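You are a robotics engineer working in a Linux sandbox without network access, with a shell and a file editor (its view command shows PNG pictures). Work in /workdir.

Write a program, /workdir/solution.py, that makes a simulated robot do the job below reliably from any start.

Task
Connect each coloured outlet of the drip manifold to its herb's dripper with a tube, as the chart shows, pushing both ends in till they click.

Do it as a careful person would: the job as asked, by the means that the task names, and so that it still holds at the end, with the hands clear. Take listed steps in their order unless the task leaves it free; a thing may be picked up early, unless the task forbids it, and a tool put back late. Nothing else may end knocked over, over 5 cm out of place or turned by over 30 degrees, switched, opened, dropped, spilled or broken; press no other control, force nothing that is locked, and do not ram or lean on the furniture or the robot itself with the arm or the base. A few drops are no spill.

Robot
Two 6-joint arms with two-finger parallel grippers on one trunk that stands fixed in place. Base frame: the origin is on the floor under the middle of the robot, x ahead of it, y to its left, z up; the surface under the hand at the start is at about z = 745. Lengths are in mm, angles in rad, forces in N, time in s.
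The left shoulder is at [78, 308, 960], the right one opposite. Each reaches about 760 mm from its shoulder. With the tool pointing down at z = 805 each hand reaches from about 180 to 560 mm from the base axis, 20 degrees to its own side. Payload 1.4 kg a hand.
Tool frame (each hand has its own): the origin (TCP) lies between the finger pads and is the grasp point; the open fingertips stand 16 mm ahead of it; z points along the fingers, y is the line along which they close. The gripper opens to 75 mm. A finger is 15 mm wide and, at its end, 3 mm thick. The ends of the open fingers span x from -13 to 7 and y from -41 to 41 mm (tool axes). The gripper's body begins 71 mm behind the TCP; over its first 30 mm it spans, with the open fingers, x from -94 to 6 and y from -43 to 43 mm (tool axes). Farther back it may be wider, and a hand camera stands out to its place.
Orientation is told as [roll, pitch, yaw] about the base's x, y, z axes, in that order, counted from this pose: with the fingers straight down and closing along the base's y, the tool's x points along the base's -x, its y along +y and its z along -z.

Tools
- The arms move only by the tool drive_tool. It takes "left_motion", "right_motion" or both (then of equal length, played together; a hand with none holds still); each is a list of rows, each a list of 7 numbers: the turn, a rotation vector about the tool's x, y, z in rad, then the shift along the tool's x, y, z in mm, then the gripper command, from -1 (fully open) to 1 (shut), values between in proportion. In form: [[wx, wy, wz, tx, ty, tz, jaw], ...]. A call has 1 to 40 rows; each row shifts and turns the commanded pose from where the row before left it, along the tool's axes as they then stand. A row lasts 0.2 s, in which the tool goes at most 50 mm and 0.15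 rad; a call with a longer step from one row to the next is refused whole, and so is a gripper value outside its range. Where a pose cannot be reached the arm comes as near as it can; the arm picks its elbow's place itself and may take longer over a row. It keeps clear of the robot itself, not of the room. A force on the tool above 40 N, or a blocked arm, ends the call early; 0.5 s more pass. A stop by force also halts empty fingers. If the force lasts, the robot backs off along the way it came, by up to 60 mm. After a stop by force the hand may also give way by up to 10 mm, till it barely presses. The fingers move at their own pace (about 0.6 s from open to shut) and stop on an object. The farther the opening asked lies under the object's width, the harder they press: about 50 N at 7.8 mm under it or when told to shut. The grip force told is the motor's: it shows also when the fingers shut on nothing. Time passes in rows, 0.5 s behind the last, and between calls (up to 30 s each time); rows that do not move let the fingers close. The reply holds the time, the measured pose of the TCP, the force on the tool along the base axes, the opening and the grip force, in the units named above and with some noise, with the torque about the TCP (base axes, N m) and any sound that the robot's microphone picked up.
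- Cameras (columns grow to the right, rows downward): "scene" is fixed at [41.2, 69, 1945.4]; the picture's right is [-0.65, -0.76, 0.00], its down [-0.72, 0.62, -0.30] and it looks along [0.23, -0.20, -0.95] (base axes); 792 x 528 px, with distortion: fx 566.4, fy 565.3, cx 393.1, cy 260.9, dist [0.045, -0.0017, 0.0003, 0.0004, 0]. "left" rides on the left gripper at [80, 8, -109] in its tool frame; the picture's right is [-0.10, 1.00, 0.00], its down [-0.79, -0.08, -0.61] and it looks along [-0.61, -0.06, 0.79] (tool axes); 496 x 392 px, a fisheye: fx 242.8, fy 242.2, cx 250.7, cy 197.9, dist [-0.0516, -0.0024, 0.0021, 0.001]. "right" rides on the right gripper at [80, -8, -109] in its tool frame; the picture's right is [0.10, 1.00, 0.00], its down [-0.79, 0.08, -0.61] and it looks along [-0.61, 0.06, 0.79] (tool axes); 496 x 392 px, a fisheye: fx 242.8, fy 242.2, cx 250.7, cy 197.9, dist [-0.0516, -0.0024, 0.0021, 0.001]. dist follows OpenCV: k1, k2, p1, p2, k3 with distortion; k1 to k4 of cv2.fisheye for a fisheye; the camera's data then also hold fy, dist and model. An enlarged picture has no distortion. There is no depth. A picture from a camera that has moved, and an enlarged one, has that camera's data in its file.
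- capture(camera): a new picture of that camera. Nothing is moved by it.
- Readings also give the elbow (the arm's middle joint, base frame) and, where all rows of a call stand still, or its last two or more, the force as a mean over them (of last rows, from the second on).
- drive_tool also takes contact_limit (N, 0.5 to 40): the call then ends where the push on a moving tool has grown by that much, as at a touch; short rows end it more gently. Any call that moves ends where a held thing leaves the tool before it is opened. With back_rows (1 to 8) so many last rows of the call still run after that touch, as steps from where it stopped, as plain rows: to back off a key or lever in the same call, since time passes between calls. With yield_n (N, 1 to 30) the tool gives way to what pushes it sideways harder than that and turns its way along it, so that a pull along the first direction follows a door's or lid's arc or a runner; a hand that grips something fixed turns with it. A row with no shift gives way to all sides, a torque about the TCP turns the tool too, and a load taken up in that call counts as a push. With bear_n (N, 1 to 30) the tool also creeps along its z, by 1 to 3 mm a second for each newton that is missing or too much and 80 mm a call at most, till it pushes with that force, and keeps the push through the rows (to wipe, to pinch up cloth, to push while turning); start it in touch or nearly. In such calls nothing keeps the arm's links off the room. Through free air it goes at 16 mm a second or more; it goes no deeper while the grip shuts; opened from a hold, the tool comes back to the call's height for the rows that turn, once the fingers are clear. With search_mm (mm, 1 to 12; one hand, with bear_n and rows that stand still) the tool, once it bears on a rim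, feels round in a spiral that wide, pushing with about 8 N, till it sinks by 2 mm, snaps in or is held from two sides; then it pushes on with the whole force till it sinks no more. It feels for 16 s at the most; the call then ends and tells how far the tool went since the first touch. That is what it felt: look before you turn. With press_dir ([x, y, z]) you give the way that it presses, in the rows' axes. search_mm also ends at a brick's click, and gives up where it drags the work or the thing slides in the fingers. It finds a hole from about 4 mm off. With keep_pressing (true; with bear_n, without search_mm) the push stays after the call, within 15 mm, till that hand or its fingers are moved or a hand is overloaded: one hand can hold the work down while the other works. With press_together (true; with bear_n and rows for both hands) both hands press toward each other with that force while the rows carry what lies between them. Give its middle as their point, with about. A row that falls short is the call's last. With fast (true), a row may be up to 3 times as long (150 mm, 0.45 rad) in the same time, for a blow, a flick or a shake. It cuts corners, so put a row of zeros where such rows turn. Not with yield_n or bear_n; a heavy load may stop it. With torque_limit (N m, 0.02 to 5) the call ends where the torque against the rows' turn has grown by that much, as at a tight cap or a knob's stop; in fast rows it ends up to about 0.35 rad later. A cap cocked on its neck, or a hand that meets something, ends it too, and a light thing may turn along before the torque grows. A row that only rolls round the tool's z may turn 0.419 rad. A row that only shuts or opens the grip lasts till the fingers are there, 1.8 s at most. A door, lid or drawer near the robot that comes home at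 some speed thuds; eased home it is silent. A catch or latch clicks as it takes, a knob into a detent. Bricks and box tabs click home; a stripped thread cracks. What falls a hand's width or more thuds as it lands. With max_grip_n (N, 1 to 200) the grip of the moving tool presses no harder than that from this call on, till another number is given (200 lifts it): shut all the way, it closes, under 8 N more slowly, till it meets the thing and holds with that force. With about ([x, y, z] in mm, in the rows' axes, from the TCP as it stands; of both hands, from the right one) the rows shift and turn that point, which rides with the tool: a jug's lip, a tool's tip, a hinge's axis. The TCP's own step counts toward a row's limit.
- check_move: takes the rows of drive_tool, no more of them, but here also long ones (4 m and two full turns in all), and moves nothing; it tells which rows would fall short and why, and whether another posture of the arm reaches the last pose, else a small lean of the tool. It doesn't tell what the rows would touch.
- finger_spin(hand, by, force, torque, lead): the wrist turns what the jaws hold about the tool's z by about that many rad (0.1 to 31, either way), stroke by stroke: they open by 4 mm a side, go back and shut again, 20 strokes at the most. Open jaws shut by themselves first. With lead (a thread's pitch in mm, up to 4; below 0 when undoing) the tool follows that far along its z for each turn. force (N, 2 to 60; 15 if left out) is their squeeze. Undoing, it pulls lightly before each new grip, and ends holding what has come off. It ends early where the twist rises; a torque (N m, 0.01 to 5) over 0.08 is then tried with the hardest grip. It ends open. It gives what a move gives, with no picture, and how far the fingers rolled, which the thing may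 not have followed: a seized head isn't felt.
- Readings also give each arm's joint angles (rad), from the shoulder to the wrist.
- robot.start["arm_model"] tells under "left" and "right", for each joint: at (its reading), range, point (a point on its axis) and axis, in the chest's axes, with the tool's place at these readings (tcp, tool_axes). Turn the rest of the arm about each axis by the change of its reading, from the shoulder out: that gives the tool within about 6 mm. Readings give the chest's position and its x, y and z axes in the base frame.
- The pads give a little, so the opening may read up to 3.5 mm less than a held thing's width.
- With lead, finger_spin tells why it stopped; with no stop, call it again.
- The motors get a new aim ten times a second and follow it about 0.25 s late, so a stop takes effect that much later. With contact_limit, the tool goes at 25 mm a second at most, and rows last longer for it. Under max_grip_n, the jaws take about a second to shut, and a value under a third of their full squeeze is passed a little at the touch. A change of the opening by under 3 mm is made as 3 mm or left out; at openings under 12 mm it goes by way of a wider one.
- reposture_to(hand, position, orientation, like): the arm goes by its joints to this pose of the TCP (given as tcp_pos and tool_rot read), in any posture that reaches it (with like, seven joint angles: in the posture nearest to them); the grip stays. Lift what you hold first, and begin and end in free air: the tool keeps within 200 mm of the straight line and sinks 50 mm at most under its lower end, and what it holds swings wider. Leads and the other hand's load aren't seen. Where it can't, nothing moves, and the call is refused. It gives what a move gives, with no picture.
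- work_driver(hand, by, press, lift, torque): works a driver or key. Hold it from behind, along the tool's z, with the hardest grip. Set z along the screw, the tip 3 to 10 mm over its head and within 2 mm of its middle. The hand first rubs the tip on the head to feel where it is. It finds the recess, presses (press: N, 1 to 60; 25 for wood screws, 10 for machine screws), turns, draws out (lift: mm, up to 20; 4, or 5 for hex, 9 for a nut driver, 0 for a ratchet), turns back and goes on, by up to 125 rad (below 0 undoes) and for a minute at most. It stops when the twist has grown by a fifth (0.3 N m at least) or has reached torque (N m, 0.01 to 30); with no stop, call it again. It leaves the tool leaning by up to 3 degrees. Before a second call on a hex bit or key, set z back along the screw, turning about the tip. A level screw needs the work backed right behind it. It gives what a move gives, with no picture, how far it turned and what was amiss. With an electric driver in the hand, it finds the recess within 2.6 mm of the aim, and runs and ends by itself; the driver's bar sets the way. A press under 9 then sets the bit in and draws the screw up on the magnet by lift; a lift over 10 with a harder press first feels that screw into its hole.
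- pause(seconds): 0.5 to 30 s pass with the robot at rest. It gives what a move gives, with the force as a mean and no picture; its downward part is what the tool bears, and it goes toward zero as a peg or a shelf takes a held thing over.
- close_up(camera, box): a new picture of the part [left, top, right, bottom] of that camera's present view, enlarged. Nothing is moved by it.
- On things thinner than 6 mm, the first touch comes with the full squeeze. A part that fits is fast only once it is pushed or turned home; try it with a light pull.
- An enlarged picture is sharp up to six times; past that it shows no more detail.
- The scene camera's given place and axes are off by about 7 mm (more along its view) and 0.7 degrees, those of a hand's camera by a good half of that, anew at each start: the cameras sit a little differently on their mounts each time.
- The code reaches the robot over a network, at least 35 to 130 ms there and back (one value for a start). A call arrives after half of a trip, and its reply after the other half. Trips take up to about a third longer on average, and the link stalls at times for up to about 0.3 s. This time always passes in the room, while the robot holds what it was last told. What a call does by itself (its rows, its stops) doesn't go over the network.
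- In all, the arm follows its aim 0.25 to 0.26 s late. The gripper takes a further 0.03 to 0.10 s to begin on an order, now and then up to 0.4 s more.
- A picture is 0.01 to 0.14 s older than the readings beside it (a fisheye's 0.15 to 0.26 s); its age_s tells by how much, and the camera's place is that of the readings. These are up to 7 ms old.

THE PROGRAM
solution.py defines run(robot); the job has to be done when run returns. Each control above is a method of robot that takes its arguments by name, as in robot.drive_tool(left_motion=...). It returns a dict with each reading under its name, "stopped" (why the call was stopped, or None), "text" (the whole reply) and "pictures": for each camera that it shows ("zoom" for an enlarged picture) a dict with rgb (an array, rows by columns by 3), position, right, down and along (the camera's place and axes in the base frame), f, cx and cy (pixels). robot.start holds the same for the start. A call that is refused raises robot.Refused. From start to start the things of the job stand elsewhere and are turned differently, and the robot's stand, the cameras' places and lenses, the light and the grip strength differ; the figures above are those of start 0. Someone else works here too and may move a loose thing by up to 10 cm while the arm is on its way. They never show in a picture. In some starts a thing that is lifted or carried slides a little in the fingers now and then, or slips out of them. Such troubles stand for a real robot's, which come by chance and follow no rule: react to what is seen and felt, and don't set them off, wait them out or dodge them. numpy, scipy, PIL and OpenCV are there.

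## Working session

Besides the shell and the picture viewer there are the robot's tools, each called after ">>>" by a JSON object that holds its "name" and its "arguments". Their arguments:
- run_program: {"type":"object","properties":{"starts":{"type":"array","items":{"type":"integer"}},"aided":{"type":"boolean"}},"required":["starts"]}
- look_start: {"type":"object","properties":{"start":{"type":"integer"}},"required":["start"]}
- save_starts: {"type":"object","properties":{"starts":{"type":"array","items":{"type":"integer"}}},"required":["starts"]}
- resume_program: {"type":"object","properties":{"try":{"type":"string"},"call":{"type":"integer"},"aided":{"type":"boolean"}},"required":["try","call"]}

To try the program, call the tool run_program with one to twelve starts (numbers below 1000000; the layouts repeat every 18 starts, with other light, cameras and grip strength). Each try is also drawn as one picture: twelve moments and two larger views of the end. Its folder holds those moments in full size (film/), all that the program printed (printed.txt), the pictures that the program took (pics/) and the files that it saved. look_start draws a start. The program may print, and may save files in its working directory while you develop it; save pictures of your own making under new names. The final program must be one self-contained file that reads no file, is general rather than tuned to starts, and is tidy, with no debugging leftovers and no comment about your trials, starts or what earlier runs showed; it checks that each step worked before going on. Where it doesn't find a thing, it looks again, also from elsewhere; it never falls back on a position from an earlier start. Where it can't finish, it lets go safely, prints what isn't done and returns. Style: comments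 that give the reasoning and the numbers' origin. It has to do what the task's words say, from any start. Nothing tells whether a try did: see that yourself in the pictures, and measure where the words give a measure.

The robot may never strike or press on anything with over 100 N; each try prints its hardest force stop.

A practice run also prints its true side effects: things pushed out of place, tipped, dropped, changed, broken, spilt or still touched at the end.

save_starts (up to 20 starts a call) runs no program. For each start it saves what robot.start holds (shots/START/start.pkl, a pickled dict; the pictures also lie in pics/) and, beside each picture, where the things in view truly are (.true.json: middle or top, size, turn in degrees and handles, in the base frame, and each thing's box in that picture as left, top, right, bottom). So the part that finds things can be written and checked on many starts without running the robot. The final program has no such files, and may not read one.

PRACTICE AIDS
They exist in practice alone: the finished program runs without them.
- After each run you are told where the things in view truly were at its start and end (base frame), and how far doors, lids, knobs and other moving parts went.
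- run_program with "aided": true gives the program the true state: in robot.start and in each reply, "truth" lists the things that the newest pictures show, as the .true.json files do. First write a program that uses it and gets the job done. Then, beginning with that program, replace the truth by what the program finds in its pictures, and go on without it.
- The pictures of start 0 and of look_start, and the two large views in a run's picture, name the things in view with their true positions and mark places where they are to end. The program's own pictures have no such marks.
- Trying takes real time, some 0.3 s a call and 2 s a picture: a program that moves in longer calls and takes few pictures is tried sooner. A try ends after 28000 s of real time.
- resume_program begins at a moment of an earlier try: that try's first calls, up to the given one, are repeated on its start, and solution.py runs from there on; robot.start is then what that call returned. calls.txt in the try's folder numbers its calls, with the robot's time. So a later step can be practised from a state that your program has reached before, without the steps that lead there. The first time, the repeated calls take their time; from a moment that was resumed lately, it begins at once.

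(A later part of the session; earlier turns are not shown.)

View /workdir/v/a.png

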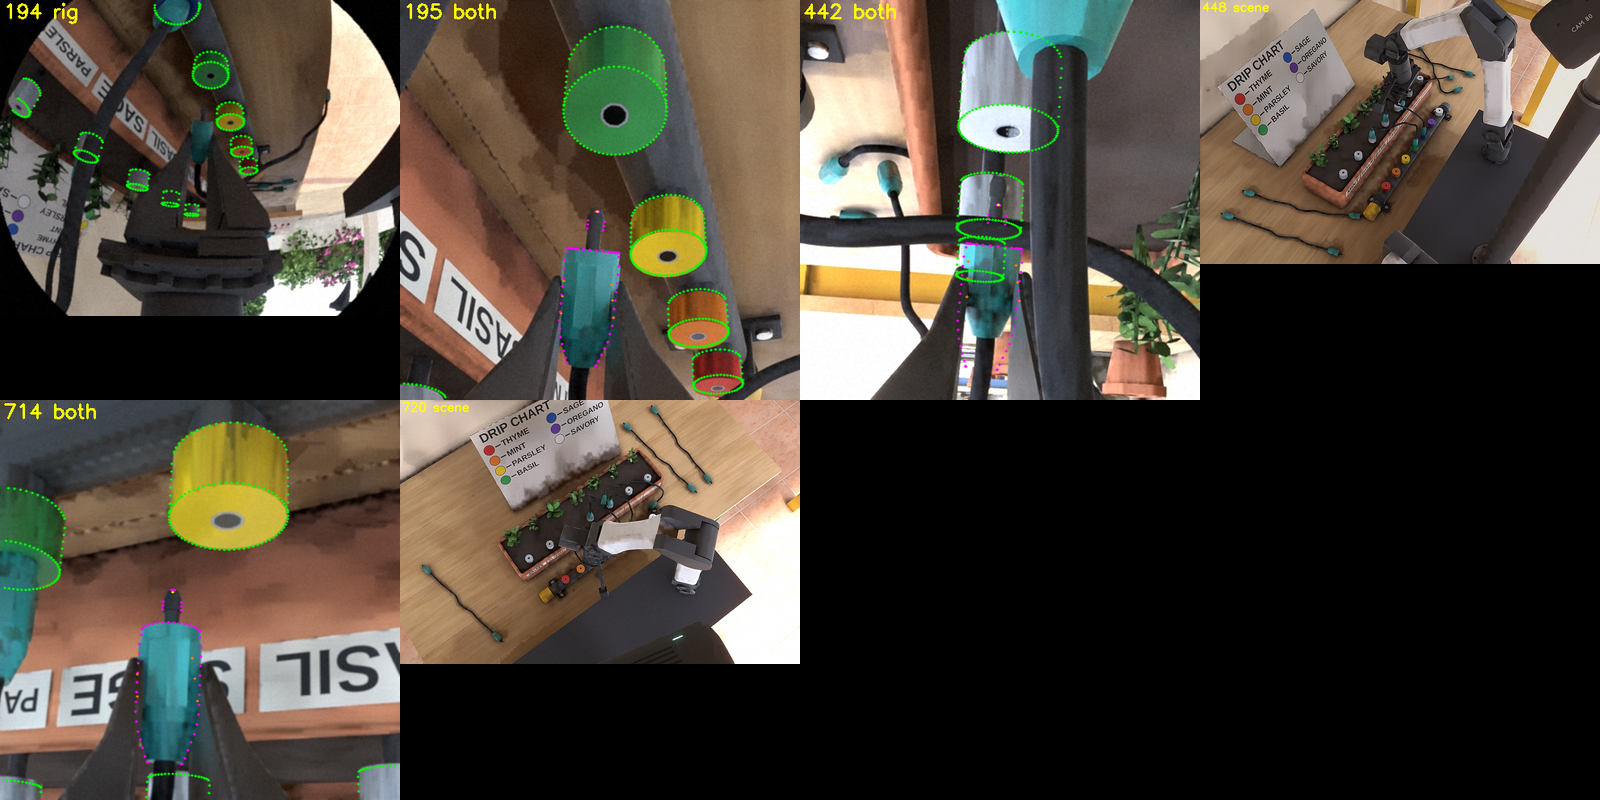

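```bash
cd /workdir; wc -l src/*.py; cat src/a_geom.py src/b_cam.py src/c_fit.py src/d_rig.py
```

```text
   133 src/a_geom.py
    74 src/b_cam.py
   104 src/c_fit.py
   140 src/d_rig.py
   301 src/e_conn.py
   254 src/f_arm.py
   111 src/g_room.py
   241 src/h_plan.py
   388 src/i_steps.py
   255 src/k_job.py
    40 src/z_dbg.py
  2041 total
import functools
import itertools
import re

import cv2
import numpy as np
from PIL import Image, ImageDraw, ImageFont
from scipy.optimize import linear_sum_assignment
from scipy.spatial.transform import Rotation

EX, EY, UP = np.eye(3)
DEG = np.pi / 180
HANDS = ('left', 'right')


# ---------------------------------------------------------------- geometry

def unit(v):
    v = np.asarray(v, float)
    return v / (np.linalg.norm(v, axis=-1, keepdims=True) + 1e-12)


def norm(v):
    return float(np.linalg.norm(v))


def cross(a, b):
    """Cross product of two plain vectors (numpy's own is slow for these)."""
    return np.array([a[1] * b[2] - a[2] * b[1], a[2] * b[0] - a[0] * b[2], a[0] * b[1] - a[1] * b[0]])


def rot(v):
    """Rotation matrix of a rotation vector."""
    angle = norm(v)
    x, y, z = np.asarray(v, float) / (angle + 1e-15)
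    k = np.array([[0, -z, y], [z, 0, -x], [-y, x, 0]])
    return np.eye(3) + np.sin(angle) * k + (1 - np.cos(angle)) * k @ k


def rotvec(R):
    return Rotation.from_matrix(R).as_rotvec()


def angle_between(a, b):
    return float(np.arctan2(norm(cross(a, b)), np.dot(a, b)))


def turn_onto(a, b):
    """The least rotation that takes direction a to direction b."""
    return rot(unit(cross(a, b)) * angle_between(a, b))


def heading(azimuth):
    return np.array([np.cos(azimuth), np.sin(azimuth), 0.])


def azimuth_of(v):
    return float(np.arctan2(v[1], v[0]))


def wrap(angle):
    return (angle + np.pi) % (2 * np.pi) - np.pi


def tool_axes(yaw, lean=0.):
    """Tool pointing down with its camera behind the heading yaw; lean swings the fingertips toward that heading."""
    return rot(UP * yaw) @ rot(-EY * lean) @ np.diag([-1., 1., -1.])


def lean_of(R):
    return float(np.arctan2(-R[2, 0], -R[2, 2]))


# ---------------------------------------------------------------- arm kinematics

JOINTS = [0, 1, 3, 4, 5, 6]                  # the third of the seven readings is a joint that this arm lacks
WRIST = np.array([-44., 0., -166.5])         # where the last two axes meet, in tool axes (from arm_model)
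SHOULDER_OUT, UPPER_ARM, FOREARM, FOREARM_RISE, WRIST_LINK = 20., 264., 245., 60., 73.7   # from arm_model


class Kinematics:
    """One arm: base turn, three parallel pitch joints, wrist swing and wrist roll."""

    def __init__(self, start, hand):
        model = start['arm_model'][hand]
        self.base = np.array(start['chest position']) + [*model['point'][0][:2], model['point'][1][2]]
        self.side = -np.sign(model['axis'][0][2])          # the two arms are mirror images
        self.low, self.high = np.array(model['range'])[JOINTS].T

    def chain(self, q):
        """TCP, tool axes, and a point on each joint's axis with that axis."""
        out = heading(-self.side * q[0])
        across = cross(UP, out)
        link = lambda a: np.sin(a) * out + np.cos(a) * UP
        shoulder = self.base + SHOULDER_OUT * out
        elbow = shoulder + UPPER_ARM * link(q[1])
        pitch = elbow + FOREARM * link(q[1] + q[2]) + FOREARM_RISE * link(q[1] + q[2] - np.pi / 2)
        last, swing = link(q[1] + q[2] + q[3]), link(q[1] + q[2] + q[3] - np.pi / 2)
        wrist = pitch + WRIST_LINK * last
        z = rot(swing * self.side * (q[4] - np.pi / 2)) @ last
        x = rot(-z * self.side * q[5]) @ -swing
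        R = np.stack([x, cross(z, x), z], 1)
        points = np.array([self.base, shoulder, elbow, pitch, wrist, wrist])
        axes = np.array([-self.side * UP, across, across, across, self.side * swing, -self.side * z])
        return wrist - R @ WRIST, R, points, axes

    def pose(self, q):
        return self.chain(q)[:2]

    def joints(self, p, R):
        """Joint angles for a tool pose, elbow up; None if it is too far away."""
        wrist = p + R @ WRIST - self.base
        azimuth = azimuth_of(wrist)
        out = heading(azimuth)
        x, z = R[:, 0], R[:, 2]
        total = np.arctan2(z @ out, z[2]) % (2 * np.pi)
        last = np.sin(total) * out + np.cos(total) * UP
        swing = -np.cos(total) * out + np.sin(total) * UP
        pitch = wrist - WRIST_LINK * last - SHOULDER_OUT * out
        reach, fore = norm(pitch), np.hypot(FOREARM, FOREARM_RISE)
        bend = (reach ** 2 - UPPER_ARM ** 2 - fore ** 2) / (2 * UPPER_ARM * fore)
        if abs(bend) >= 1:
            return None
        bend = np.arccos(bend)
        shoulder = np.arctan2(pitch @ out, pitch[2]) - np.arctan2(fore * np.sin(bend), UPPER_ARM + fore * np.cos(bend))
        elbow = bend + np.arctan2(FOREARM_RISE, FOREARM)
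        return np.array([-self.side * azimuth, shoulder, elbow, total - shoulder - elbow,
                         np.pi / 2 + self.side * np.arctan2(cross(last, z) @ swing, last @ z),
                         -self.side * np.arctan2(cross(-swing, x) @ z, -swing @ x)])

    def margin(self, q):
        """How far (rad) the nearest joint stays from its limit; a nearly straight elbow counts as a limit."""
        return float(min(np.min(q - self.low), np.min(self.high - q), q[2] - 0.5))


# ---------------------------------------------------------------- pictures

class View:
    """A picture with its camera's place, axes and lens."""

    def __init__(self, picture):
        self.rgb = np.ascontiguousarray(picture['rgb'])
        self.position = np.array(picture['position'], float)
        u, _, vt = np.linalg.svd(np.stack([picture[k] for k in ('right', 'down', 'along')], 1))
        self.axes = u @ vt
        self.focal = np.array([picture['f'], picture.get('fy', picture['f'])], float)
        self.centre = np.array([picture['cx'], picture['cy']], float)
        self.dist = np.array(picture['dist'], float) if 'dist' in picture else None
        self.fisheye = picture.get('model') == 'fisheye'
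        self.size = np.array(self.rgb.shape[1::-1])
        self.soft = cv2.GaussianBlur(self.rgb.astype(np.float32), (0, 0), 0.7)

    def project(self, points):
        local = (np.asarray(points, float) - self.position) @ self.axes
        xy, z, d = local[..., :2], local[..., 2:], self.dist
        if self.fisheye:
            r = np.linalg.norm(xy, axis=-1, keepdims=True) + 1e-9
            t = np.minimum(np.arctan2(r, z), 1.6)
            xy = xy / r * t * (1 + t ** 2 * (d[0] + t ** 2 * (d[1] + t ** 2 * (d[2] + t ** 2 * d[3]))))
        else:
            xy = xy / np.maximum(z, 1.)
            if d is not None:
                r2 = np.minimum((xy ** 2).sum(-1, keepdims=True), 2.)
                xy = xy * (1 + r2 * (d[0] + r2 * d[1]) + 2 * (xy @ d[[3, 2]])[..., None]) + r2 * d[[3, 2]]
        return xy * self.focal + self.centre

    def rays(self, pixels):
        xy = (np.atleast_2d(pixels) - self.centre) / self.focal
        if self.dist is not None:
            undo = cv2.fisheye.undistortPoints if self.fisheye else cv2.undistortPoints
            xy = undo(xy[:, None], np.eye(3), self.dist).reshape(-1, 2)
        return unit(np.c_[xy, np.ones(len(xy))] @ self.axes.T)

    def on_level(self, pixels, z):
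        """Where the rays of these pixels meet the level plane at height z."""
        rays = self.rays(pixels)
        return self.position + rays * (z - self.position[2]) / np.minimum(rays[:, 2:], -1e-3)

    def shows(self, points, border=3):
        """Which points fall inside the picture; a fisheye is black beyond about 63 degrees off its axis."""
        pixels = self.project(points)
        ahead = unit(np.asarray(points, float) - self.position) @ self.axes[:, 2] > np.cos(61 * DEG)
        return ahead & np.all((pixels >= border) & (pixels <= self.size - 1 - border), -1)

    def pixels_per_mm(self, point):
        return self.focal[0] / norm(point - self.position)

    def box_around(self, points, border):
        """A square part of the picture that holds the points with border mm to spare."""
        points = np.atleast_2d(points)
        pixels = self.project(points)
        half = np.ptp(pixels, axis=0).max() / 2 + border * self.pixels_per_mm(points.mean(0))
        half = np.clip(half, self.size[0] / 14, self.size[1] / 2 - 1)      # past six times, zoom shows nothing more
        middle = np.clip((pixels.min(0) + pixels.max(0)) / 2, half, self.size - half)
        return [int(x) for x in (*(middle - half), *(middle + half))]

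    def sample(self, pixels, image=None):
        grid = np.asarray(pixels, np.float32)
        flat = grid if grid.ndim == 3 else grid.reshape(-1, 1, 2)
        out = cv2.remap(self.soft if image is None else image, flat, None, cv2.INTER_LINEAR,
                        borderMode=cv2.BORDER_REPLICATE)
        return out.reshape(grid.shape[:-1] + out.shape[2:])

    def flatten(self, corner, right, down, columns, rows, image=None):
        """A plane seen square-on: right and down are the steps in mm from one pixel to the next."""
        i, j = np.meshgrid(np.arange(columns), np.arange(rows))
        return self.sample(self.project(corner + i[..., None] * right + j[..., None] * down), image)


# ---------------------------------------------------------------- fitting known shapes to edges

class Pose:
    """A rigid placement: world = R @ own + t."""

    def __init__(self, t, R=np.eye(3)):
        self.t, self.R = np.array(t, float), np.array(R, float)

    def __call__(self, points):
        return np.asarray(points, float) @ self.R.T + self.t

    def __matmul__(self, other):
        return Pose(self(other.t), self.R @ other.R)

    def inverse(self):
        return Pose(-self.R.T @ self.t, self.R.T)

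    def nudged(self, step, pivot):
        """Shifted by step[:3] and turned by step[3:] about the pivot."""
        Q = rot(step[3:])
        return Pose(pivot + Q @ (self.t - pivot) + step[:3], Q @ self.R)

    @property
    def z(self):
        return self.R[:, 2]


def raised(pose, by):
    return Pose(pose.t + UP * by, pose.R)


def pixel_rates(view, points, pivot):
    """Pixels moved by each point for each of the six parts of a nudge: shape (points, 2, 6)."""
    pixels = view.project(points)
    moves = [e + 0 * points for e in np.eye(3)] + [np.cross(e, points - pivot) for e in np.eye(3)]
    sizes = [1e-2] * 3 + [1e-4] * 3
    return np.stack([(view.project(points + s * m) - pixels) / s for s, m in zip(sizes, moves)], -1)


def edge_normals(view, points, tangents):
    pixels = view.project(points)
    along = unit(view.project(points + 0.05 * tangents) - pixels)
    return pixels, np.stack([along[:, 1], -along[:, 0]], 1)


def find_edges(view, pixels, normals, reach, gate=None):
    """The best colour step along each normal within reach: its offset in pixels and a weight from 0 to 1."""
    step = 0.5 if reach < 4 else 1.
    d = np.arange(-np.ceil(reach / step) - 4, np.ceil(reach / step) + 5) * step
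    line = pixels[:, None] + d[None, :, None] * normals[:, None]
    side = np.stack([-normals[:, 1], normals[:, 0]], 1)[:, None]
    colours = (view.sample(line - side) + view.sample(line) + view.sample(line + side)) / 3
    before, after = colours[:, 3:-5], colours[:, 5:-3]
    contrast = np.linalg.norm(after - before, axis=2) / step / (np.linalg.norm(after + before, axis=2) / 2 + 40)
    d = d[4:-4]
    score = np.sqrt(contrast) * np.exp(-0.5 * (d / reach) ** 2)
    if gate is not None:
        score = score * gate(colours[:, :-8], colours[:, 8:])
    score[:, 1:-1] *= (contrast[:, 1:-1] >= contrast[:, :-2]) & (contrast[:, 1:-1] > contrast[:, 2:])
    i, k = score[:, 1:-1].argmax(1) + 1, np.arange(len(pixels))
    a, b, c = contrast[k, i - 1], contrast[k, i], contrast[k, i + 1]
    offset = d[i] + step * np.clip(0.5 * (a - c) / (a - 2 * b + c - 1e-9), -0.5, 0.5)
    return offset, np.clip((score[k, i] - 0.12) / 0.15, 0, 1)


def fit_edges(views, outline, pose, pivot, firmness, reaches, anchor=None):
    """Nudges pose till the shape's edges lie on the pictures' edges.

    outline(view, pose) gives groups of points, tangents, weights and a colour gate; firmness is the 6 x 6
    information with which the pose is tied to anchor. Returns the pose, the share of edge points that fit, and the information gained.
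    """
    anchor = anchor or pose
    for reach in reaches:
        rates, offsets, weights, full = [], [], [], 1e-9
        for view in views:
            for points, tangents, weight, gate in outline(view, pose):
                seen = view.shows(points) & (weight > 0)
                if seen.any():
                    pixels, normals = edge_normals(view, points[seen], tangents[seen])
                    offset, strength = find_edges(view, pixels, normals, reach, gate)
                    rates.append(np.einsum('ni,nij->nj', normals, pixel_rates(view, points[seen], pivot)))
                    offsets.append(offset)
                    weights.append(strength * weight[seen])
                    full += weight[seen].sum()
        if not rates:
            return pose, 0., np.zeros((6, 6))
        rates, offsets, weights = (np.concatenate(x) for x in (rates, offsets, weights))
        back = anchor @ pose.inverse()
        pull = firmness @ np.r_[back(pivot) - pivot, rotvec(back.R)]
        step = np.zeros(6)
        for scale in np.maximum(reach / np.array([1, 2, 3, 4]), 0.5):
            trust = weights / (1 + ((offsets - rates @ step) / scale) ** 2) ** 1.5
            gained = (rates.T * trust) @ rates
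            step = np.linalg.solve(firmness + gained, pull + (rates.T * trust) @ offsets)
        pose = pose.nudged(step, pivot)
    close = np.abs(offsets - rates @ step) < max(0.8, reach / 2.5)
    return pose, float((weights * close).sum() / full), gained


def spread(shift, turn):
    """Information of a pose that is known to shift (mm) and turn (degrees), each one number or three."""
    return np.diag(1 / np.r_[np.ones(3) * shift, np.ones(3) * np.multiply(turn, DEG)] ** 2)


# ---------------------------------------------------------------- manifold and planter

# Sizes of the parts, measured in pictures from the hand cameras. The rig's own frame has its origin on the table
# under the middle outlet and x toward the planter.
TABLE = 745.
COUNT = 7
OUTLET_PITCH, OUTLET_TOP = 56., 52.
DRIPPER_PITCH, DRIPPER_TOP, DRIPPER_BACK = 74., 100., 105.
SOCKET_SIZES = [(12.1, 13.8)] * COUNT + [(11.2, 16.2)] * COUNT      # radius and height
SOCKETS = np.array([[0, OUTLET_PITCH * (3 - i), OUTLET_TOP] for i in range(COUNT)] +
                   [[DRIPPER_BACK, DRIPPER_PITCH * (3 - i), DRIPPER_TOP] for i in range(COUNT)])


def socket_edges(eye, index, n):
    """Points and tangents on the visible edges of an upright socket, all in the rig's frame, and their weights."""
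    top, (radius, height) = SOCKETS[index], SOCKET_SIZES[index]
    toward = eye - top
    facing = azimuth_of(toward)
    graze = np.arccos(min(1., radius / np.hypot(toward[0], toward[1])))
    angles = np.r_[(np.arange(n) + 0.5) * 2 * np.pi / n - np.pi, np.linspace(-0.85, 0.85, n // 3) * graze]
    drop = np.r_[np.zeros(n), np.full(n // 3, height)]
    weight = np.r_[np.where(np.abs(angles[:n]) < graze, 0.6, 1.), np.full(n // 3, float(graze > 0.5))]
    sides = max(1, n // 10)
    angles = np.r_[angles, [graze] * sides, [-graze] * sides]
    drop = np.r_[drop, np.tile((np.arange(sides) + 0.5) / sides * height, 2)]
    weight = np.r_[weight, np.full(2 * sides, float(graze > 0.8))]
    out = np.stack([np.cos(facing + angles), np.sin(facing + angles), 0 * angles], 1)
    tangents = np.cross(UP, out)
    tangents[-2 * sides:] = UP
    return top + radius * out - drop[:, None] * UP, tangents, weight


def rig_outline(which, hidden=None):
    def outline(view, pose):
        eye = pose.inverse()(view.position)
        parts = [socket_edges(eye, i, int(np.clip(20 * view.pixels_per_mm(pose(SOCKETS[i])), 12, 70)))
                 for i in which]
        points, tangents, weights = (np.concatenate(x) for x in zip(*parts))
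        points = pose(points)
        return [(points, tangents @ pose.R.T, weights * ~hidden(view, points) if hidden else weights, None)]
    return outline


def socket_matches(view, slopes, pose, index, reach):
    """Shifts in the picture, up to reach pixels, at which a socket's outline lies on edges, with their merits."""
    points, tangents, weights = socket_edges(pose.inverse()(view.position), index, 24)
    pixels, normals = edge_normals(view, pose(points), tangents @ pose.R.T)
    size = 2 * reach + 1
    total = np.zeros((size, size), np.float32)
    for pixel, normal, weight in zip(pixels, normals, weights):
        direction = int(round(azimuth_of(normal) / np.pi * len(slopes))) % len(slopes)
        total += weight * cv2.getRectSubPix(slopes[direction], (size, size), tuple(map(float, pixel)))
    total /= weights.sum()
    rows, columns = np.nonzero((total >= cv2.dilate(total, np.ones((5, 5)))) & (total > 0.3))
    best = np.argsort(-total[rows, columns])[:6]
    return [(np.array([columns[k] - reach, rows[k] - reach], float), float(total[rows[k], columns[k]])) for k in best]


def edge_slopes(view):
    """For eight directions, how clearly each pixel lies on an edge across that direction (0 to 1)."""
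    image = np.log(view.soft + 25)
    dx, dy = cv2.Sobel(image, cv2.CV_32F, 1, 0) / 8, cv2.Sobel(image, cv2.CV_32F, 0, 1) / 8
    whole = np.sqrt((dx ** 2 + dy ** 2).sum(2)) + 1e-6
    slopes = []
    for angle in np.arange(8) * np.pi / 8:
        part = np.linalg.norm(float(np.cos(angle)) * dx + float(np.sin(angle)) * dy, axis=2)
        slopes.append(cv2.GaussianBlur((part / whole) ** 4 * whole / (whole + 0.04), (0, 0), 0.7))
    return slopes


def locate_rig(view, guess, shift, turn, hidden=None):
    """The rig's pose in a hand camera's picture, from a guess good to shift (mm) and turn (degrees about the camera).

    The sockets are matched one after the other, each match narrowing where the next may lie; the best chains are
    kept. Returns the pose, the matched sockets and the information gained, or None with fewer than four matches.
    """
    tops = guess(SOCKETS)
    usable = view.shows(tops, 0) & (unit(view.position - tops) @ guess.z > 0.15)
    if hidden:
        usable &= ~hidden(view, tops)
    rates = pixel_rates(view, tops, view.position)
    slopes = edge_slopes(view)
    prior = np.linalg.inv(spread(shift, turn))
    chains = [(0., np.zeros(6), prior, [])]
    for i in sorted(np.flatnonzero(usable), key=lambda i: norm(tops[i] - view.position)):
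        J = rates[i]
        reach = int(np.clip(2.8 * np.sqrt(np.diag(J @ prior @ J.T).max()) + 2, 4, 60))
        matches = socket_matches(view, slopes, guess, i, reach)
        grown = list(chains)
        for merit, mean, cover, used in chains:
            doubt = J @ cover @ J.T + np.eye(2) * (0.8 + 0.04 * norm(J @ mean)) ** 2
            inverse = np.linalg.inv(doubt)
            gain = cover @ J.T @ inverse
            for offset, quality in matches:
                miss = offset - J @ mean
                worth = 22 * (quality - 0.25) - 0.5 * miss @ inverse @ miss - 0.5 * np.log(np.linalg.det(doubt))
                if worth > -2:
                    grown.append((merit + worth, mean + gain @ miss, cover - gain @ J @ cover, used + [i]))
        chains = sorted(grown, key=lambda chain: -chain[0])[:40]
    _, mean, _, used = chains[0]
    if len(used) < 4:
        return None
    pose, _, gained = fit_edges([view], rig_outline(used, hidden), guess.nudged(mean, view.position), view.position,
                                spread(shift, turn), (3, 2, 1.5), guess)
    return pose, used, gained


def shifted(image, dx, dy):
    return cv2.warpAffine(image, np.float32([[1, 0, dx], [0, 1, dy]]), image.shape[1::-1],
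                          flags=cv2.INTER_LINEAR | cv2.WARP_INVERSE_MAP)


def search_rig(view):
    """The rig's pose from an overview, as two rows of seven evenly spaced discs, and how clear they are."""
    corner, cell = np.array([100., -700., TABLE]), 2.

    def discs(height):
        plan = view.flatten(corner + UP * height, cell * EX, cell * EY, 300, 700)
        plan = cv2.GaussianBlur(np.log(plan + 12), (0, 0), 1.5)
        ring = lambda mm, n: np.stack([shifted(plan, *(mm / cell * heading(a))[:2]) for a in np.arange(n) * 2 * np.pi / n])
        face, around = ring(6.6, 8), ring(21, 12)
        colour = face.mean(0)
        steps = np.linalg.norm(around - colour, axis=3) * (0.3 + 0.7 * (around.max(3) < colour.max(2) + 0.1))
        rough = np.linalg.norm(face - colour, axis=3).mean(0)
        return np.sqrt(np.clip(np.sort(steps, axis=0)[2:8].mean(0) - 1.5 * rough, 0, None))

    def row(likeness, pitch, yaw):
        at = lambda k: shifted(likeness, *(k * pitch / cell * heading(yaw + np.pi / 2))[:2])
        return np.mean([at(k) for k in range(-3, 4)], 0) - 0.5 * np.mean([at(k + 0.5) for k in range(-4, 4)], 0)

    outlets, drippers, best = discs(OUTLET_TOP), discs(DRIPPER_TOP), (-np.inf, None)
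    for yaw in np.arange(-12, 13) * DEG:
        behind = cv2.dilate(row(drippers, DRIPPER_PITCH, yaw), np.ones((5, 5), np.uint8))
        total = row(outlets, OUTLET_PITCH, yaw) + shifted(behind, *(DRIPPER_BACK / cell * heading(yaw))[:2])
        j, i = np.unravel_index(total.argmax(), total.shape)
        if total[j, i] > best[0]:
            best = float(total[j, i]), Pose(corner + cell * np.array([i, j, 0]), rot(UP * yaw))
    return best[1], best[0]
```

```bash
cd /workdir; cat src/f_arm.py src/g_room.py
```

```text
# ---------------------------------------------------------------- calibration

class Calibration:
    """Kalman filter for where the rig stands and for what each arm's readings miss.

    The readings come from the motors, so each joint has an unknown offset, the shoulder sags with reach, and the
    camera sits a little off its mount. Every picture of the rig tells the camera's true pose and so improves these.
    """
    PER_ARM = 13

    def __init__(self, rig):
        self.state = np.r_[rig.t, azimuth_of(rig.R[:, 0]), np.zeros(2 * self.PER_ARM)]
        # Doubts as the data sheet gives them: scene camera about 20 mm at the table, tool 2 to 6 degrees over six
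        # joints, camera mount 4 mm and 0.4 degrees.
        arm = np.r_[[1.6 * DEG] * 6, [3.5] * 3, [0.4 * DEG] * 3, 0.15 * DEG]
        self.cover = np.diag(np.r_[15, 15, 1, 1.5 * DEG, arm, arm] ** 2)

    def own(self, hand):
        first = 4 + self.PER_ARM * HANDS.index(hand)
        return np.arange(first, first + self.PER_ARM)

    def rig(self, state=None):
        state = self.state if state is None else state
        return Pose(state[:3], rot(UP * state[3]))

    def offsets(self, hand, q, state=None):
        own = (self.state if state is None else state)[self.own(hand)]
        reach = UPPER_ARM * np.sin(q[1]) + FOREARM * np.sin(q[1] + q[2])
        return own[:6] + np.eye(6)[1] * (own[12] + 0.1 * DEG) * (reach - 300) / 100

    def camera(self, arm, q, state=None):
        own = (self.state if state is None else state)[self.own(arm.hand)]
        tool = Pose(*arm.kin.pose(q + self.offsets(arm.hand, q, state)))
        return tool @ arm.mount.nudged(own[6:12], arm.mount.t)

    def mismatch(self, arm, q, seen, state):
        """The nudge about the camera that takes its modelled pose in the rig's frame to the seen one."""
        model = self.rig(state).inverse() @ self.camera(arm, q, state)
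        return np.r_[seen.t - model.t, rotvec(seen.R @ model.R.T)]

    def rates(self, arm, q, seen, state):
        now, rates = self.mismatch(arm, q, seen, state), np.zeros((6, len(state)))
        for i in np.r_[0:4, self.own(arm.hand)]:
            rates[:, i] = (now - self.mismatch(arm, q, seen, state + 1e-4 * np.eye(len(state))[i])) / 1e-4
        return now, rates

    def doubt(self, arm):
        """How far off (mm, degrees) the camera's present pose relative to the rig may be."""
        _, rates = self.rates(arm, arm.q, self.rig().inverse() @ self.camera(arm, arm.q), self.state)
        variance = np.diag(rates @ self.cover @ rates.T)
        return np.sqrt(variance[:3].max()) + 1.5, np.sqrt(variance[3:].max()) / DEG + 0.4

    def learn(self, arm, seen, information):
        """Takes in one sighting of the camera's pose in the rig's frame; an implausible one is refused."""
        # Play in the gears leaves about 1 mm and 0.25 degrees that no offset explains.
        noise = np.linalg.inv(spread(1., 0.25)) + np.linalg.inv(information + spread(30, 10))
        state = self.state
        for _ in range(3):
            miss, rates = self.rates(arm, arm.q, seen, state)
            miss = miss + rates @ (state - self.state)
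            weight = np.linalg.inv(rates @ self.cover @ rates.T + noise)
            gain = self.cover @ rates.T @ weight
            state = self.state + gain @ miss
        if miss @ weight @ miss > 40:
            return False
        self.state, self.cover = state, self.cover - gain @ rates @ self.cover
        return True


# ---------------------------------------------------------------- moving an arm

# Both measured from command against reading: how far friction holds a joint behind its command, and the torque
# (N mm) that a joint gives for each radian by which the command leads it.
FRICTION_LAG = np.array([0.1, 0.25, 0.22, 0.18, 0.2, 0.14]) * DEG
STIFFNESS = np.array([80., 80., 80., 12., 10., 10.]) * 1000
JAW_OPEN, JAW_SHUT = -1., 1.
PARKED = np.array([-1.45, -0.25, 1.75, 1.45, np.pi / 2, 0.])      # folded, hand high, turned out to its own side
FINGER_FRONT, FINGER_TIP = 5., 16.5          # the fingers' side toward the camera (x) and their ends (z)


class Trouble(Exception):
    """A step did not work; the caller decides whether to try again."""


def jaw_for(opening):
    return 1 - 2 * opening / 75


def finger_thickness(z):
    return np.interp(z, [-55, -42, -10, 16], [27, 24, 10, 3])


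class Arm:
    """One arm and its camera. Poses given to it and told by it are true ones, by the calibration."""

    def __init__(self, robot, hand):
        self.robot, self.hand, self.kin = robot, hand, Kinematics(robot.start, hand)
        self.calibration, self.jaw, self.droop, self.clicks = None, JAW_OPEN, np.zeros(6), 0
        self.take_readings(robot.start)
        self.aim, self.aim_known = self.read, True
        self.lens = View(robot.start['pictures'][hand])
        self.mount = self.read.inverse() @ Pose(self.lens.position, self.lens.axes)

    def take_readings(self, reply):
        tool = Rotation.from_euler('xyz', reply[self.hand + '_tool_rot']).as_matrix() @ tool_axes(0.)
        self.read = Pose(reply[self.hand + '_tcp_pos'], tool)
        q = self.kin.joints(self.read.t, self.read.R)
        self.q = np.array(reply[self.hand + '_joint angles'])[JOINTS] if q is None else q
        self.width, self.force = reply[self.hand + '_gripper_width'], np.array(reply[self.hand + '_wrist_force'])
        self.clicks += any(sound in str(reply.get('heard', '')) for sound in ('snap', 'click'))

    @property
    def pose(self):
        return Pose(*self.kin.pose(self.q + self.calibration.offsets(self.hand, self.q)))

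    def joints_for(self, pose):
        """The readings at which the tool truly has this pose, or None."""
        q = self.kin.joints(pose.t, pose.R)
        return None if q is None else q - self.calibration.offsets(self.hand, q)

    def margin(self, pose):
        q = self.joints_for(pose)
        return -1. if q is None else self.kin.margin(q)

    def bracing(self, q, force, at):
        """How far each joint's command has to lead so that the point at (tool axes) pushes with this force.

        The wrist is several times softer than the shoulder, so a command that merely lies deeper would push askew.
        """
        tcp, R, points, axes = self.kin.chain(q)
        return (axes * np.cross(tcp + R @ at - points, force)).sum(1) / STIFFNESS

    def give(self, direction, at):
        """How many mm the point at gives way for each newton in this direction."""
        return float(self.bracing(self.q, direction, at) ** 2 @ STIFFNESS)

    def rows(self, path):
        steps = [a.inverse() @ b for a, b in zip([self.aim] + path, path)]
        return [[float(x) for x in (*rotvec(s.R), *s.t, self.jaw)] for s in steps]

    def drive(self, path, **options):
        """Runs through these commanded poses, or raises Trouble if the arm is stopped or falls short.

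        The rows are steps, so the robot's commanded pose has to be kept track of. After a stop it goes on from where
        the tool is; after falling short, it does so in position or in turn, whichever was missed.
        """
        for first in range(0, len(path), 40):
            part = path[first:first + 40]
            try:
                reply = self.robot.drive_tool(**{self.hand + '_motion': self.rows(part)}, **options)
            except self.robot.Refused as refusal:
                raise Trouble(f'a move was refused: {refusal}')
            self.take_readings(reply)
            self.aim, short = part[-1], re.search(r'short by ([\d.]+) mm', reply['text'])
            if reply['stopped'] or (short and float(short[1]) > 0):
                self.aim, self.aim_known = self.read, False
                raise Trouble(reply['stopped'] or 'the arm fell short')
            if short:
                self.aim, self.aim_known = Pose(self.aim.t, self.read.R), False

    def path_through(self, stations, speed):
        """Commanded poses, at most speed mm apart, with the joints turning evenly from one station to the next."""
        first, path = self.kin.joints(self.aim.t, self.aim.R), []
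        first = self.q if first is None else first
        for last in stations:
            at = lambda s: Pose(*self.kin.pose(first + s * (last - first)))
            probe = [at(s) for s in np.linspace(0, 1, 9)]
            steps = [a.inverse() @ b for a, b in zip(probe, probe[1:])]
            count = int(8.4 * max(max(norm(s.t) / speed, norm(rotvec(s.R)) / 0.14) for s in steps)) + 1
            path += [at(s) for s in np.arange(1, count + 1) / count]
            first = last
        return path + path[-1:]      # the last row lets the arm come to rest

    def move(self, *poses, speed=45., force=None, at=None, free=True):
        """Goes through these poses to the last, where it pushes with force, if that is given.

        Each joint is led by its friction lag. After a move through free air, what it still missed corrects the droop;
        only in part, since every move also has a random error of about 0.8 mm.
        """
        targets = [self.joints_for(pose) for pose in poses]
        if targets[-1] is None or self.kin.margin(targets[-1]) < -0.08:
            raise Trouble('a pose is out of reach')
        targets = [q for q in targets if q is not None]
        way = targets[-1] - ([self.q] + targets)[-2]
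        lead = np.sign(way) * FRICTION_LAG * (np.abs(way) > 0.06 * DEG)
        if force is not None:
            lead = lead + self.bracing(targets[-1], force, at)
        self.drive(self.path_through([self.within_limits(q) for q in targets[:-1] + [targets[-1] + lead]], speed))
        if free and force is None and self.aim_known:
            self.droop = np.clip(self.droop + 0.4 * (targets[-1] - self.q), -1.5 * DEG, 1.5 * DEG)
        elif free and force is None:
            self.aim, self.aim_known = Pose(*self.kin.pose(self.q + lead + self.droop)), True

    def stir(self, pose, forces, at):
        """Stays in this pose, in touch with something, while the point at pushes with one force after the other."""
        q = self.joints_for(pose)
        self.drive(self.path_through([self.within_limits(q + self.bracing(q, force, at)) for force in forces], 8.))

    def within_limits(self, q):
        return np.clip(q + self.droop, self.kin.low + 0.005, self.kin.high - 0.005)

    def settle(self, pose, within, speed=20.):
        for _ in range(3):
            self.move(pose, speed=speed)
            if norm(self.pose.t - pose.t) < within:
                break

    def grip(self, jaw, **options):
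        self.jaw = jaw
        self.drive([self.aim], **options)

    def true_view(self, picture):
        view = View(picture)
        told = Pose(*self.kin.pose(self.q)) @ self.mount
        true = self.calibration.camera(self, self.q) @ told.inverse() @ Pose(view.position, view.axes)
        view.position, view.axes = true.t, true.R
        return view

    def look(self):
        return self.true_view(self.robot.capture(camera=self.hand)['pictures'][self.hand])

    def look_closely(self, points, border):
        """An enlarged picture of these points with border mm around them."""
        camera = self.calibration.camera(self, self.q)
        self.lens.position, self.lens.axes = camera.t, camera.R
        box = self.lens.box_around(points, border)
        return self.true_view(self.robot.close_up(camera=self.hand, box=box)['pictures']['zoom'])

    def sight_rig(self, view):
        """Finds the rig in this picture and learns from it. Returns the rig's pose in the picture's frame, or None."""
        found = locate_rig(view, self.calibration.rig(), *self.calibration.doubt(self), hidden=self.hides())
        if found is None:
            return None
        rig, _, information = found
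        seen = rig.inverse() @ Pose(view.position, view.axes)
        if not self.calibration.learn(self, seen, information):
            return None
        camera = self.calibration.camera(self, self.q)
        view.position, view.axes = camera.t, camera.R
        return camera @ seen.inverse()

    def hides(self):
        """A test of which points this hand's own fingers or body hide from its camera."""
        to_tool, half = self.pose.inverse(), self.width / 2

        def hidden(view, points):
            eye = to_tool(view.position)
            rays = to_tool(points) - eye
            share = (FINGER_FRONT - eye[0]) / np.minimum(rays[..., 0], -1e-6)      # where a ray passes the fingers
            y, z = np.abs(eye[1] + share * rays[..., 1]), eye[2] + share * rays[..., 2]
            return (z < -55) | ((z < FINGER_TIP) & (y > half - 0.5) & (y < half + finger_thickness(z)))
        return hidden


# ---------------------------------------------------------------- what the hand has to keep clear of

@functools.lru_cache
def hand_shape(opening):
    """Balls (centre in tool axes, radius) that outline the hand, so close that no socket fits between them.

    The fingers' outline was measured in pictures; the body's size is the data sheet's.
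    """
    back = lambda z: np.interp(z, [-53, -38, 16], [-94, -60, -8])
    outline = [(x, z) for z in np.linspace(16, -53, 6) for x in np.linspace(back(z), 7, 2 - int(back(z) / 16))[1:]] \
        + [(back(z), z) for z in np.r_[np.linspace(16, -38, 11), np.linspace(-41, -53, 5)]]
    # The fingertips may come nearer to things than the rest: their place is known best.
    fingers = [[x, side * (opening / 2 + finger_thickness(z)), z, -6 * (z > 0)] for side in (-1, 1) for x, z in outline]
    body = [[x, y, z, 0] for x in np.linspace(-94, 6, 7) for y in np.linspace(-43, 43, 6) for z in (-71, -101)
            if z == -71 or abs(y) == 43 or x in (-94, 6)]
    camera = [[20, 0, -108, 8], [40, 0, -108, 8], [60, 0, -110, 8], [86, 0, -122, 20]]
    wrist = [[-44, 0, -125, 35], [*WRIST, 40]]
    balls = np.array(fingers + body + camera + wrist, float)
    return balls[:, :3], balls[:, 3]


def outside(*excess):
    """Distance to a box or cylinder from how far a point exceeds it in each of its directions; negative inside."""
    excess = np.array(np.broadcast_arrays(*excess))
    return np.linalg.norm(np.maximum(excess, 0), axis=0) + np.minimum(excess.max(0), 0)


def between(value, low, high):
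    return np.maximum(low - value, value - high)


def body_distance(points):
    """Distance to the robot's base plate and the arms' columns, sized by where check_move stops the hand."""
    x, y, z = points.T
    plate = outside(x - 163, np.abs(y) - 441, between(z, 809, 859))
    from_axis = np.hypot(x - 60, np.abs(y) - 300)
    return np.min([plate, outside(from_axis - 110, between(z, 830, 868)), outside(from_axis - 64, between(z, 830, 985))], 0)


def rig_distance(points, filled, spared=None):
    """Distance of points in the rig's frame to manifold, planter, plants, plugs and all sockets but the spared one."""
    x, y, z = points.T
    pipe = outside(np.hypot(x, z - 24) - np.where(np.abs(y) > 193, 17.5, 14.5), between(y, -232, 262))
    feet = outside(np.abs(x) - 31, between(np.abs(y), 193, 215), z - 8)
    walls = np.maximum(between(x, 76, 228), np.abs(y) - 269)
    planter = np.minimum(outside(walls, z - 58), outside(between(walls, -9, 0), z - 71))
    plants = outside(between(x, 170, 225), np.abs(y) - 255, z - 140)
    apart = np.hypot(x - SOCKETS[:, :1], y - SOCKETS[:, 1:2])
    sockets = outside(apart - 12.3, z - SOCKETS[:, 2:])[np.arange(len(SOCKETS)) != spared]
    plugs = outside(apart - BODY_RADIUS, z - SOCKETS[:, 2:] - BODY_LENGTH)[sorted(filled)]
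    return np.min([pipe, feet, planter, plants, *sockets, *plugs], 0)


def arch_distance(points, pair, pinch):
    """Distance of points in the rig's frame to the arch of a tube that is plugged into both sockets of the pair.

    It is negative under the arch and beyond it as seen from the pinch: a part of the hand there may hook the tube.
    """
    a, b = SOCKETS[list(pair)] + UP * BODY_LENGTH
    span, along = norm((b - a)[:2]), unit((b - a) * [1, 1, 0])
    across = cross(UP, along) * np.copysign(1, cross(along, pinch - a)[2])
    s = np.linspace(0, 1, 20)
    blend, rise = s * s * (3 - 2 * s), 215 - 0.55 * norm(b - a)      # it leaves both straight up and is a tube long
    x = (points - a) @ along
    height = np.interp(x, span * blend, a[2] + (b[2] - a[2]) * blend + 3 * s * (1 - s) * rise)
    return outside((points - a) @ across, between(x, 0, span), points[:, 2] - height)


def chord_distance(points, pairs):
    """Level distance of points in the rig's frame to the nearest line between the sockets of one of the pairs."""
    lines = [np.linspace(*SOCKETS[list(pair), :2], 12) for pair in pairs] or [np.full((1, 2), 1e4)]
    return np.linalg.norm(np.atleast_2d(points)[:, None, :2] - np.vstack(lines), axis=2).min(1)


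def tightness(value, least, ample):
    """A cost: nothing from ample on, 1 at least, and prohibitive below that."""
    return np.inf if value < least else (max(ample - value, 0) / (ample - least)) ** 2


class Room:
    """What stands on the table, and what it costs an arm to take a pose among it."""

    def __init__(self, calibration):
        self.calibration, self.filled, self.joined, self.blocked = calibration, set(), [], []

    def posture_cost(self, arm, q):
        """Nearness of these joint readings to the joints' limits and to the robot's body, which it avoids as if the
        fingers were wide open."""
        cost = tightness(arm.kin.margin(q), 0.02, 0.2) if q is not None else np.inf
        if cost < np.inf:
            centres, radii = hand_shape(75.)
            tcp, R, joints, _ = arm.kin.chain(q)
            clear = body_distance(np.vstack([centres @ R.T + tcp, joints[3]])) - np.r_[np.maximum(radii, 0), 40]
            cost += tightness(clear.min(), 2, 14)
        return cost

    def cost(self, arm, pose, opening, socket=None):
        cost = self.posture_cost(arm, arm.joints_for(pose))
        if cost < np.inf:
            centres, radii = hand_shape(opening)
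            points = (self.calibration.rig().inverse() @ pose)(centres)
            cost += 2 * tightness((rig_distance(points, self.filled, socket) - radii).min(), 3, 14)
            cost += tightness((points[:, 2] - radii)[centres[:, 2] < -20].min(), 6, 24)
            for other in self.blocked:
                cost += 3 * (norm(pose.t - other.t) < 25) * np.exp(-(norm(rotvec(pose.R.T @ other.R)) / 0.4) ** 2)
            for pair in self.joined:      # the fingers may push an arch aside, but the camera's stalk would hook it
                depth = np.maximum(15 + radii - arch_distance(points, pair, points[0]), 0)
                cost += min((depth / np.where(centres[:, 0] > 10, 25, 45)).max() ** 2, 3.)
        return cost
```

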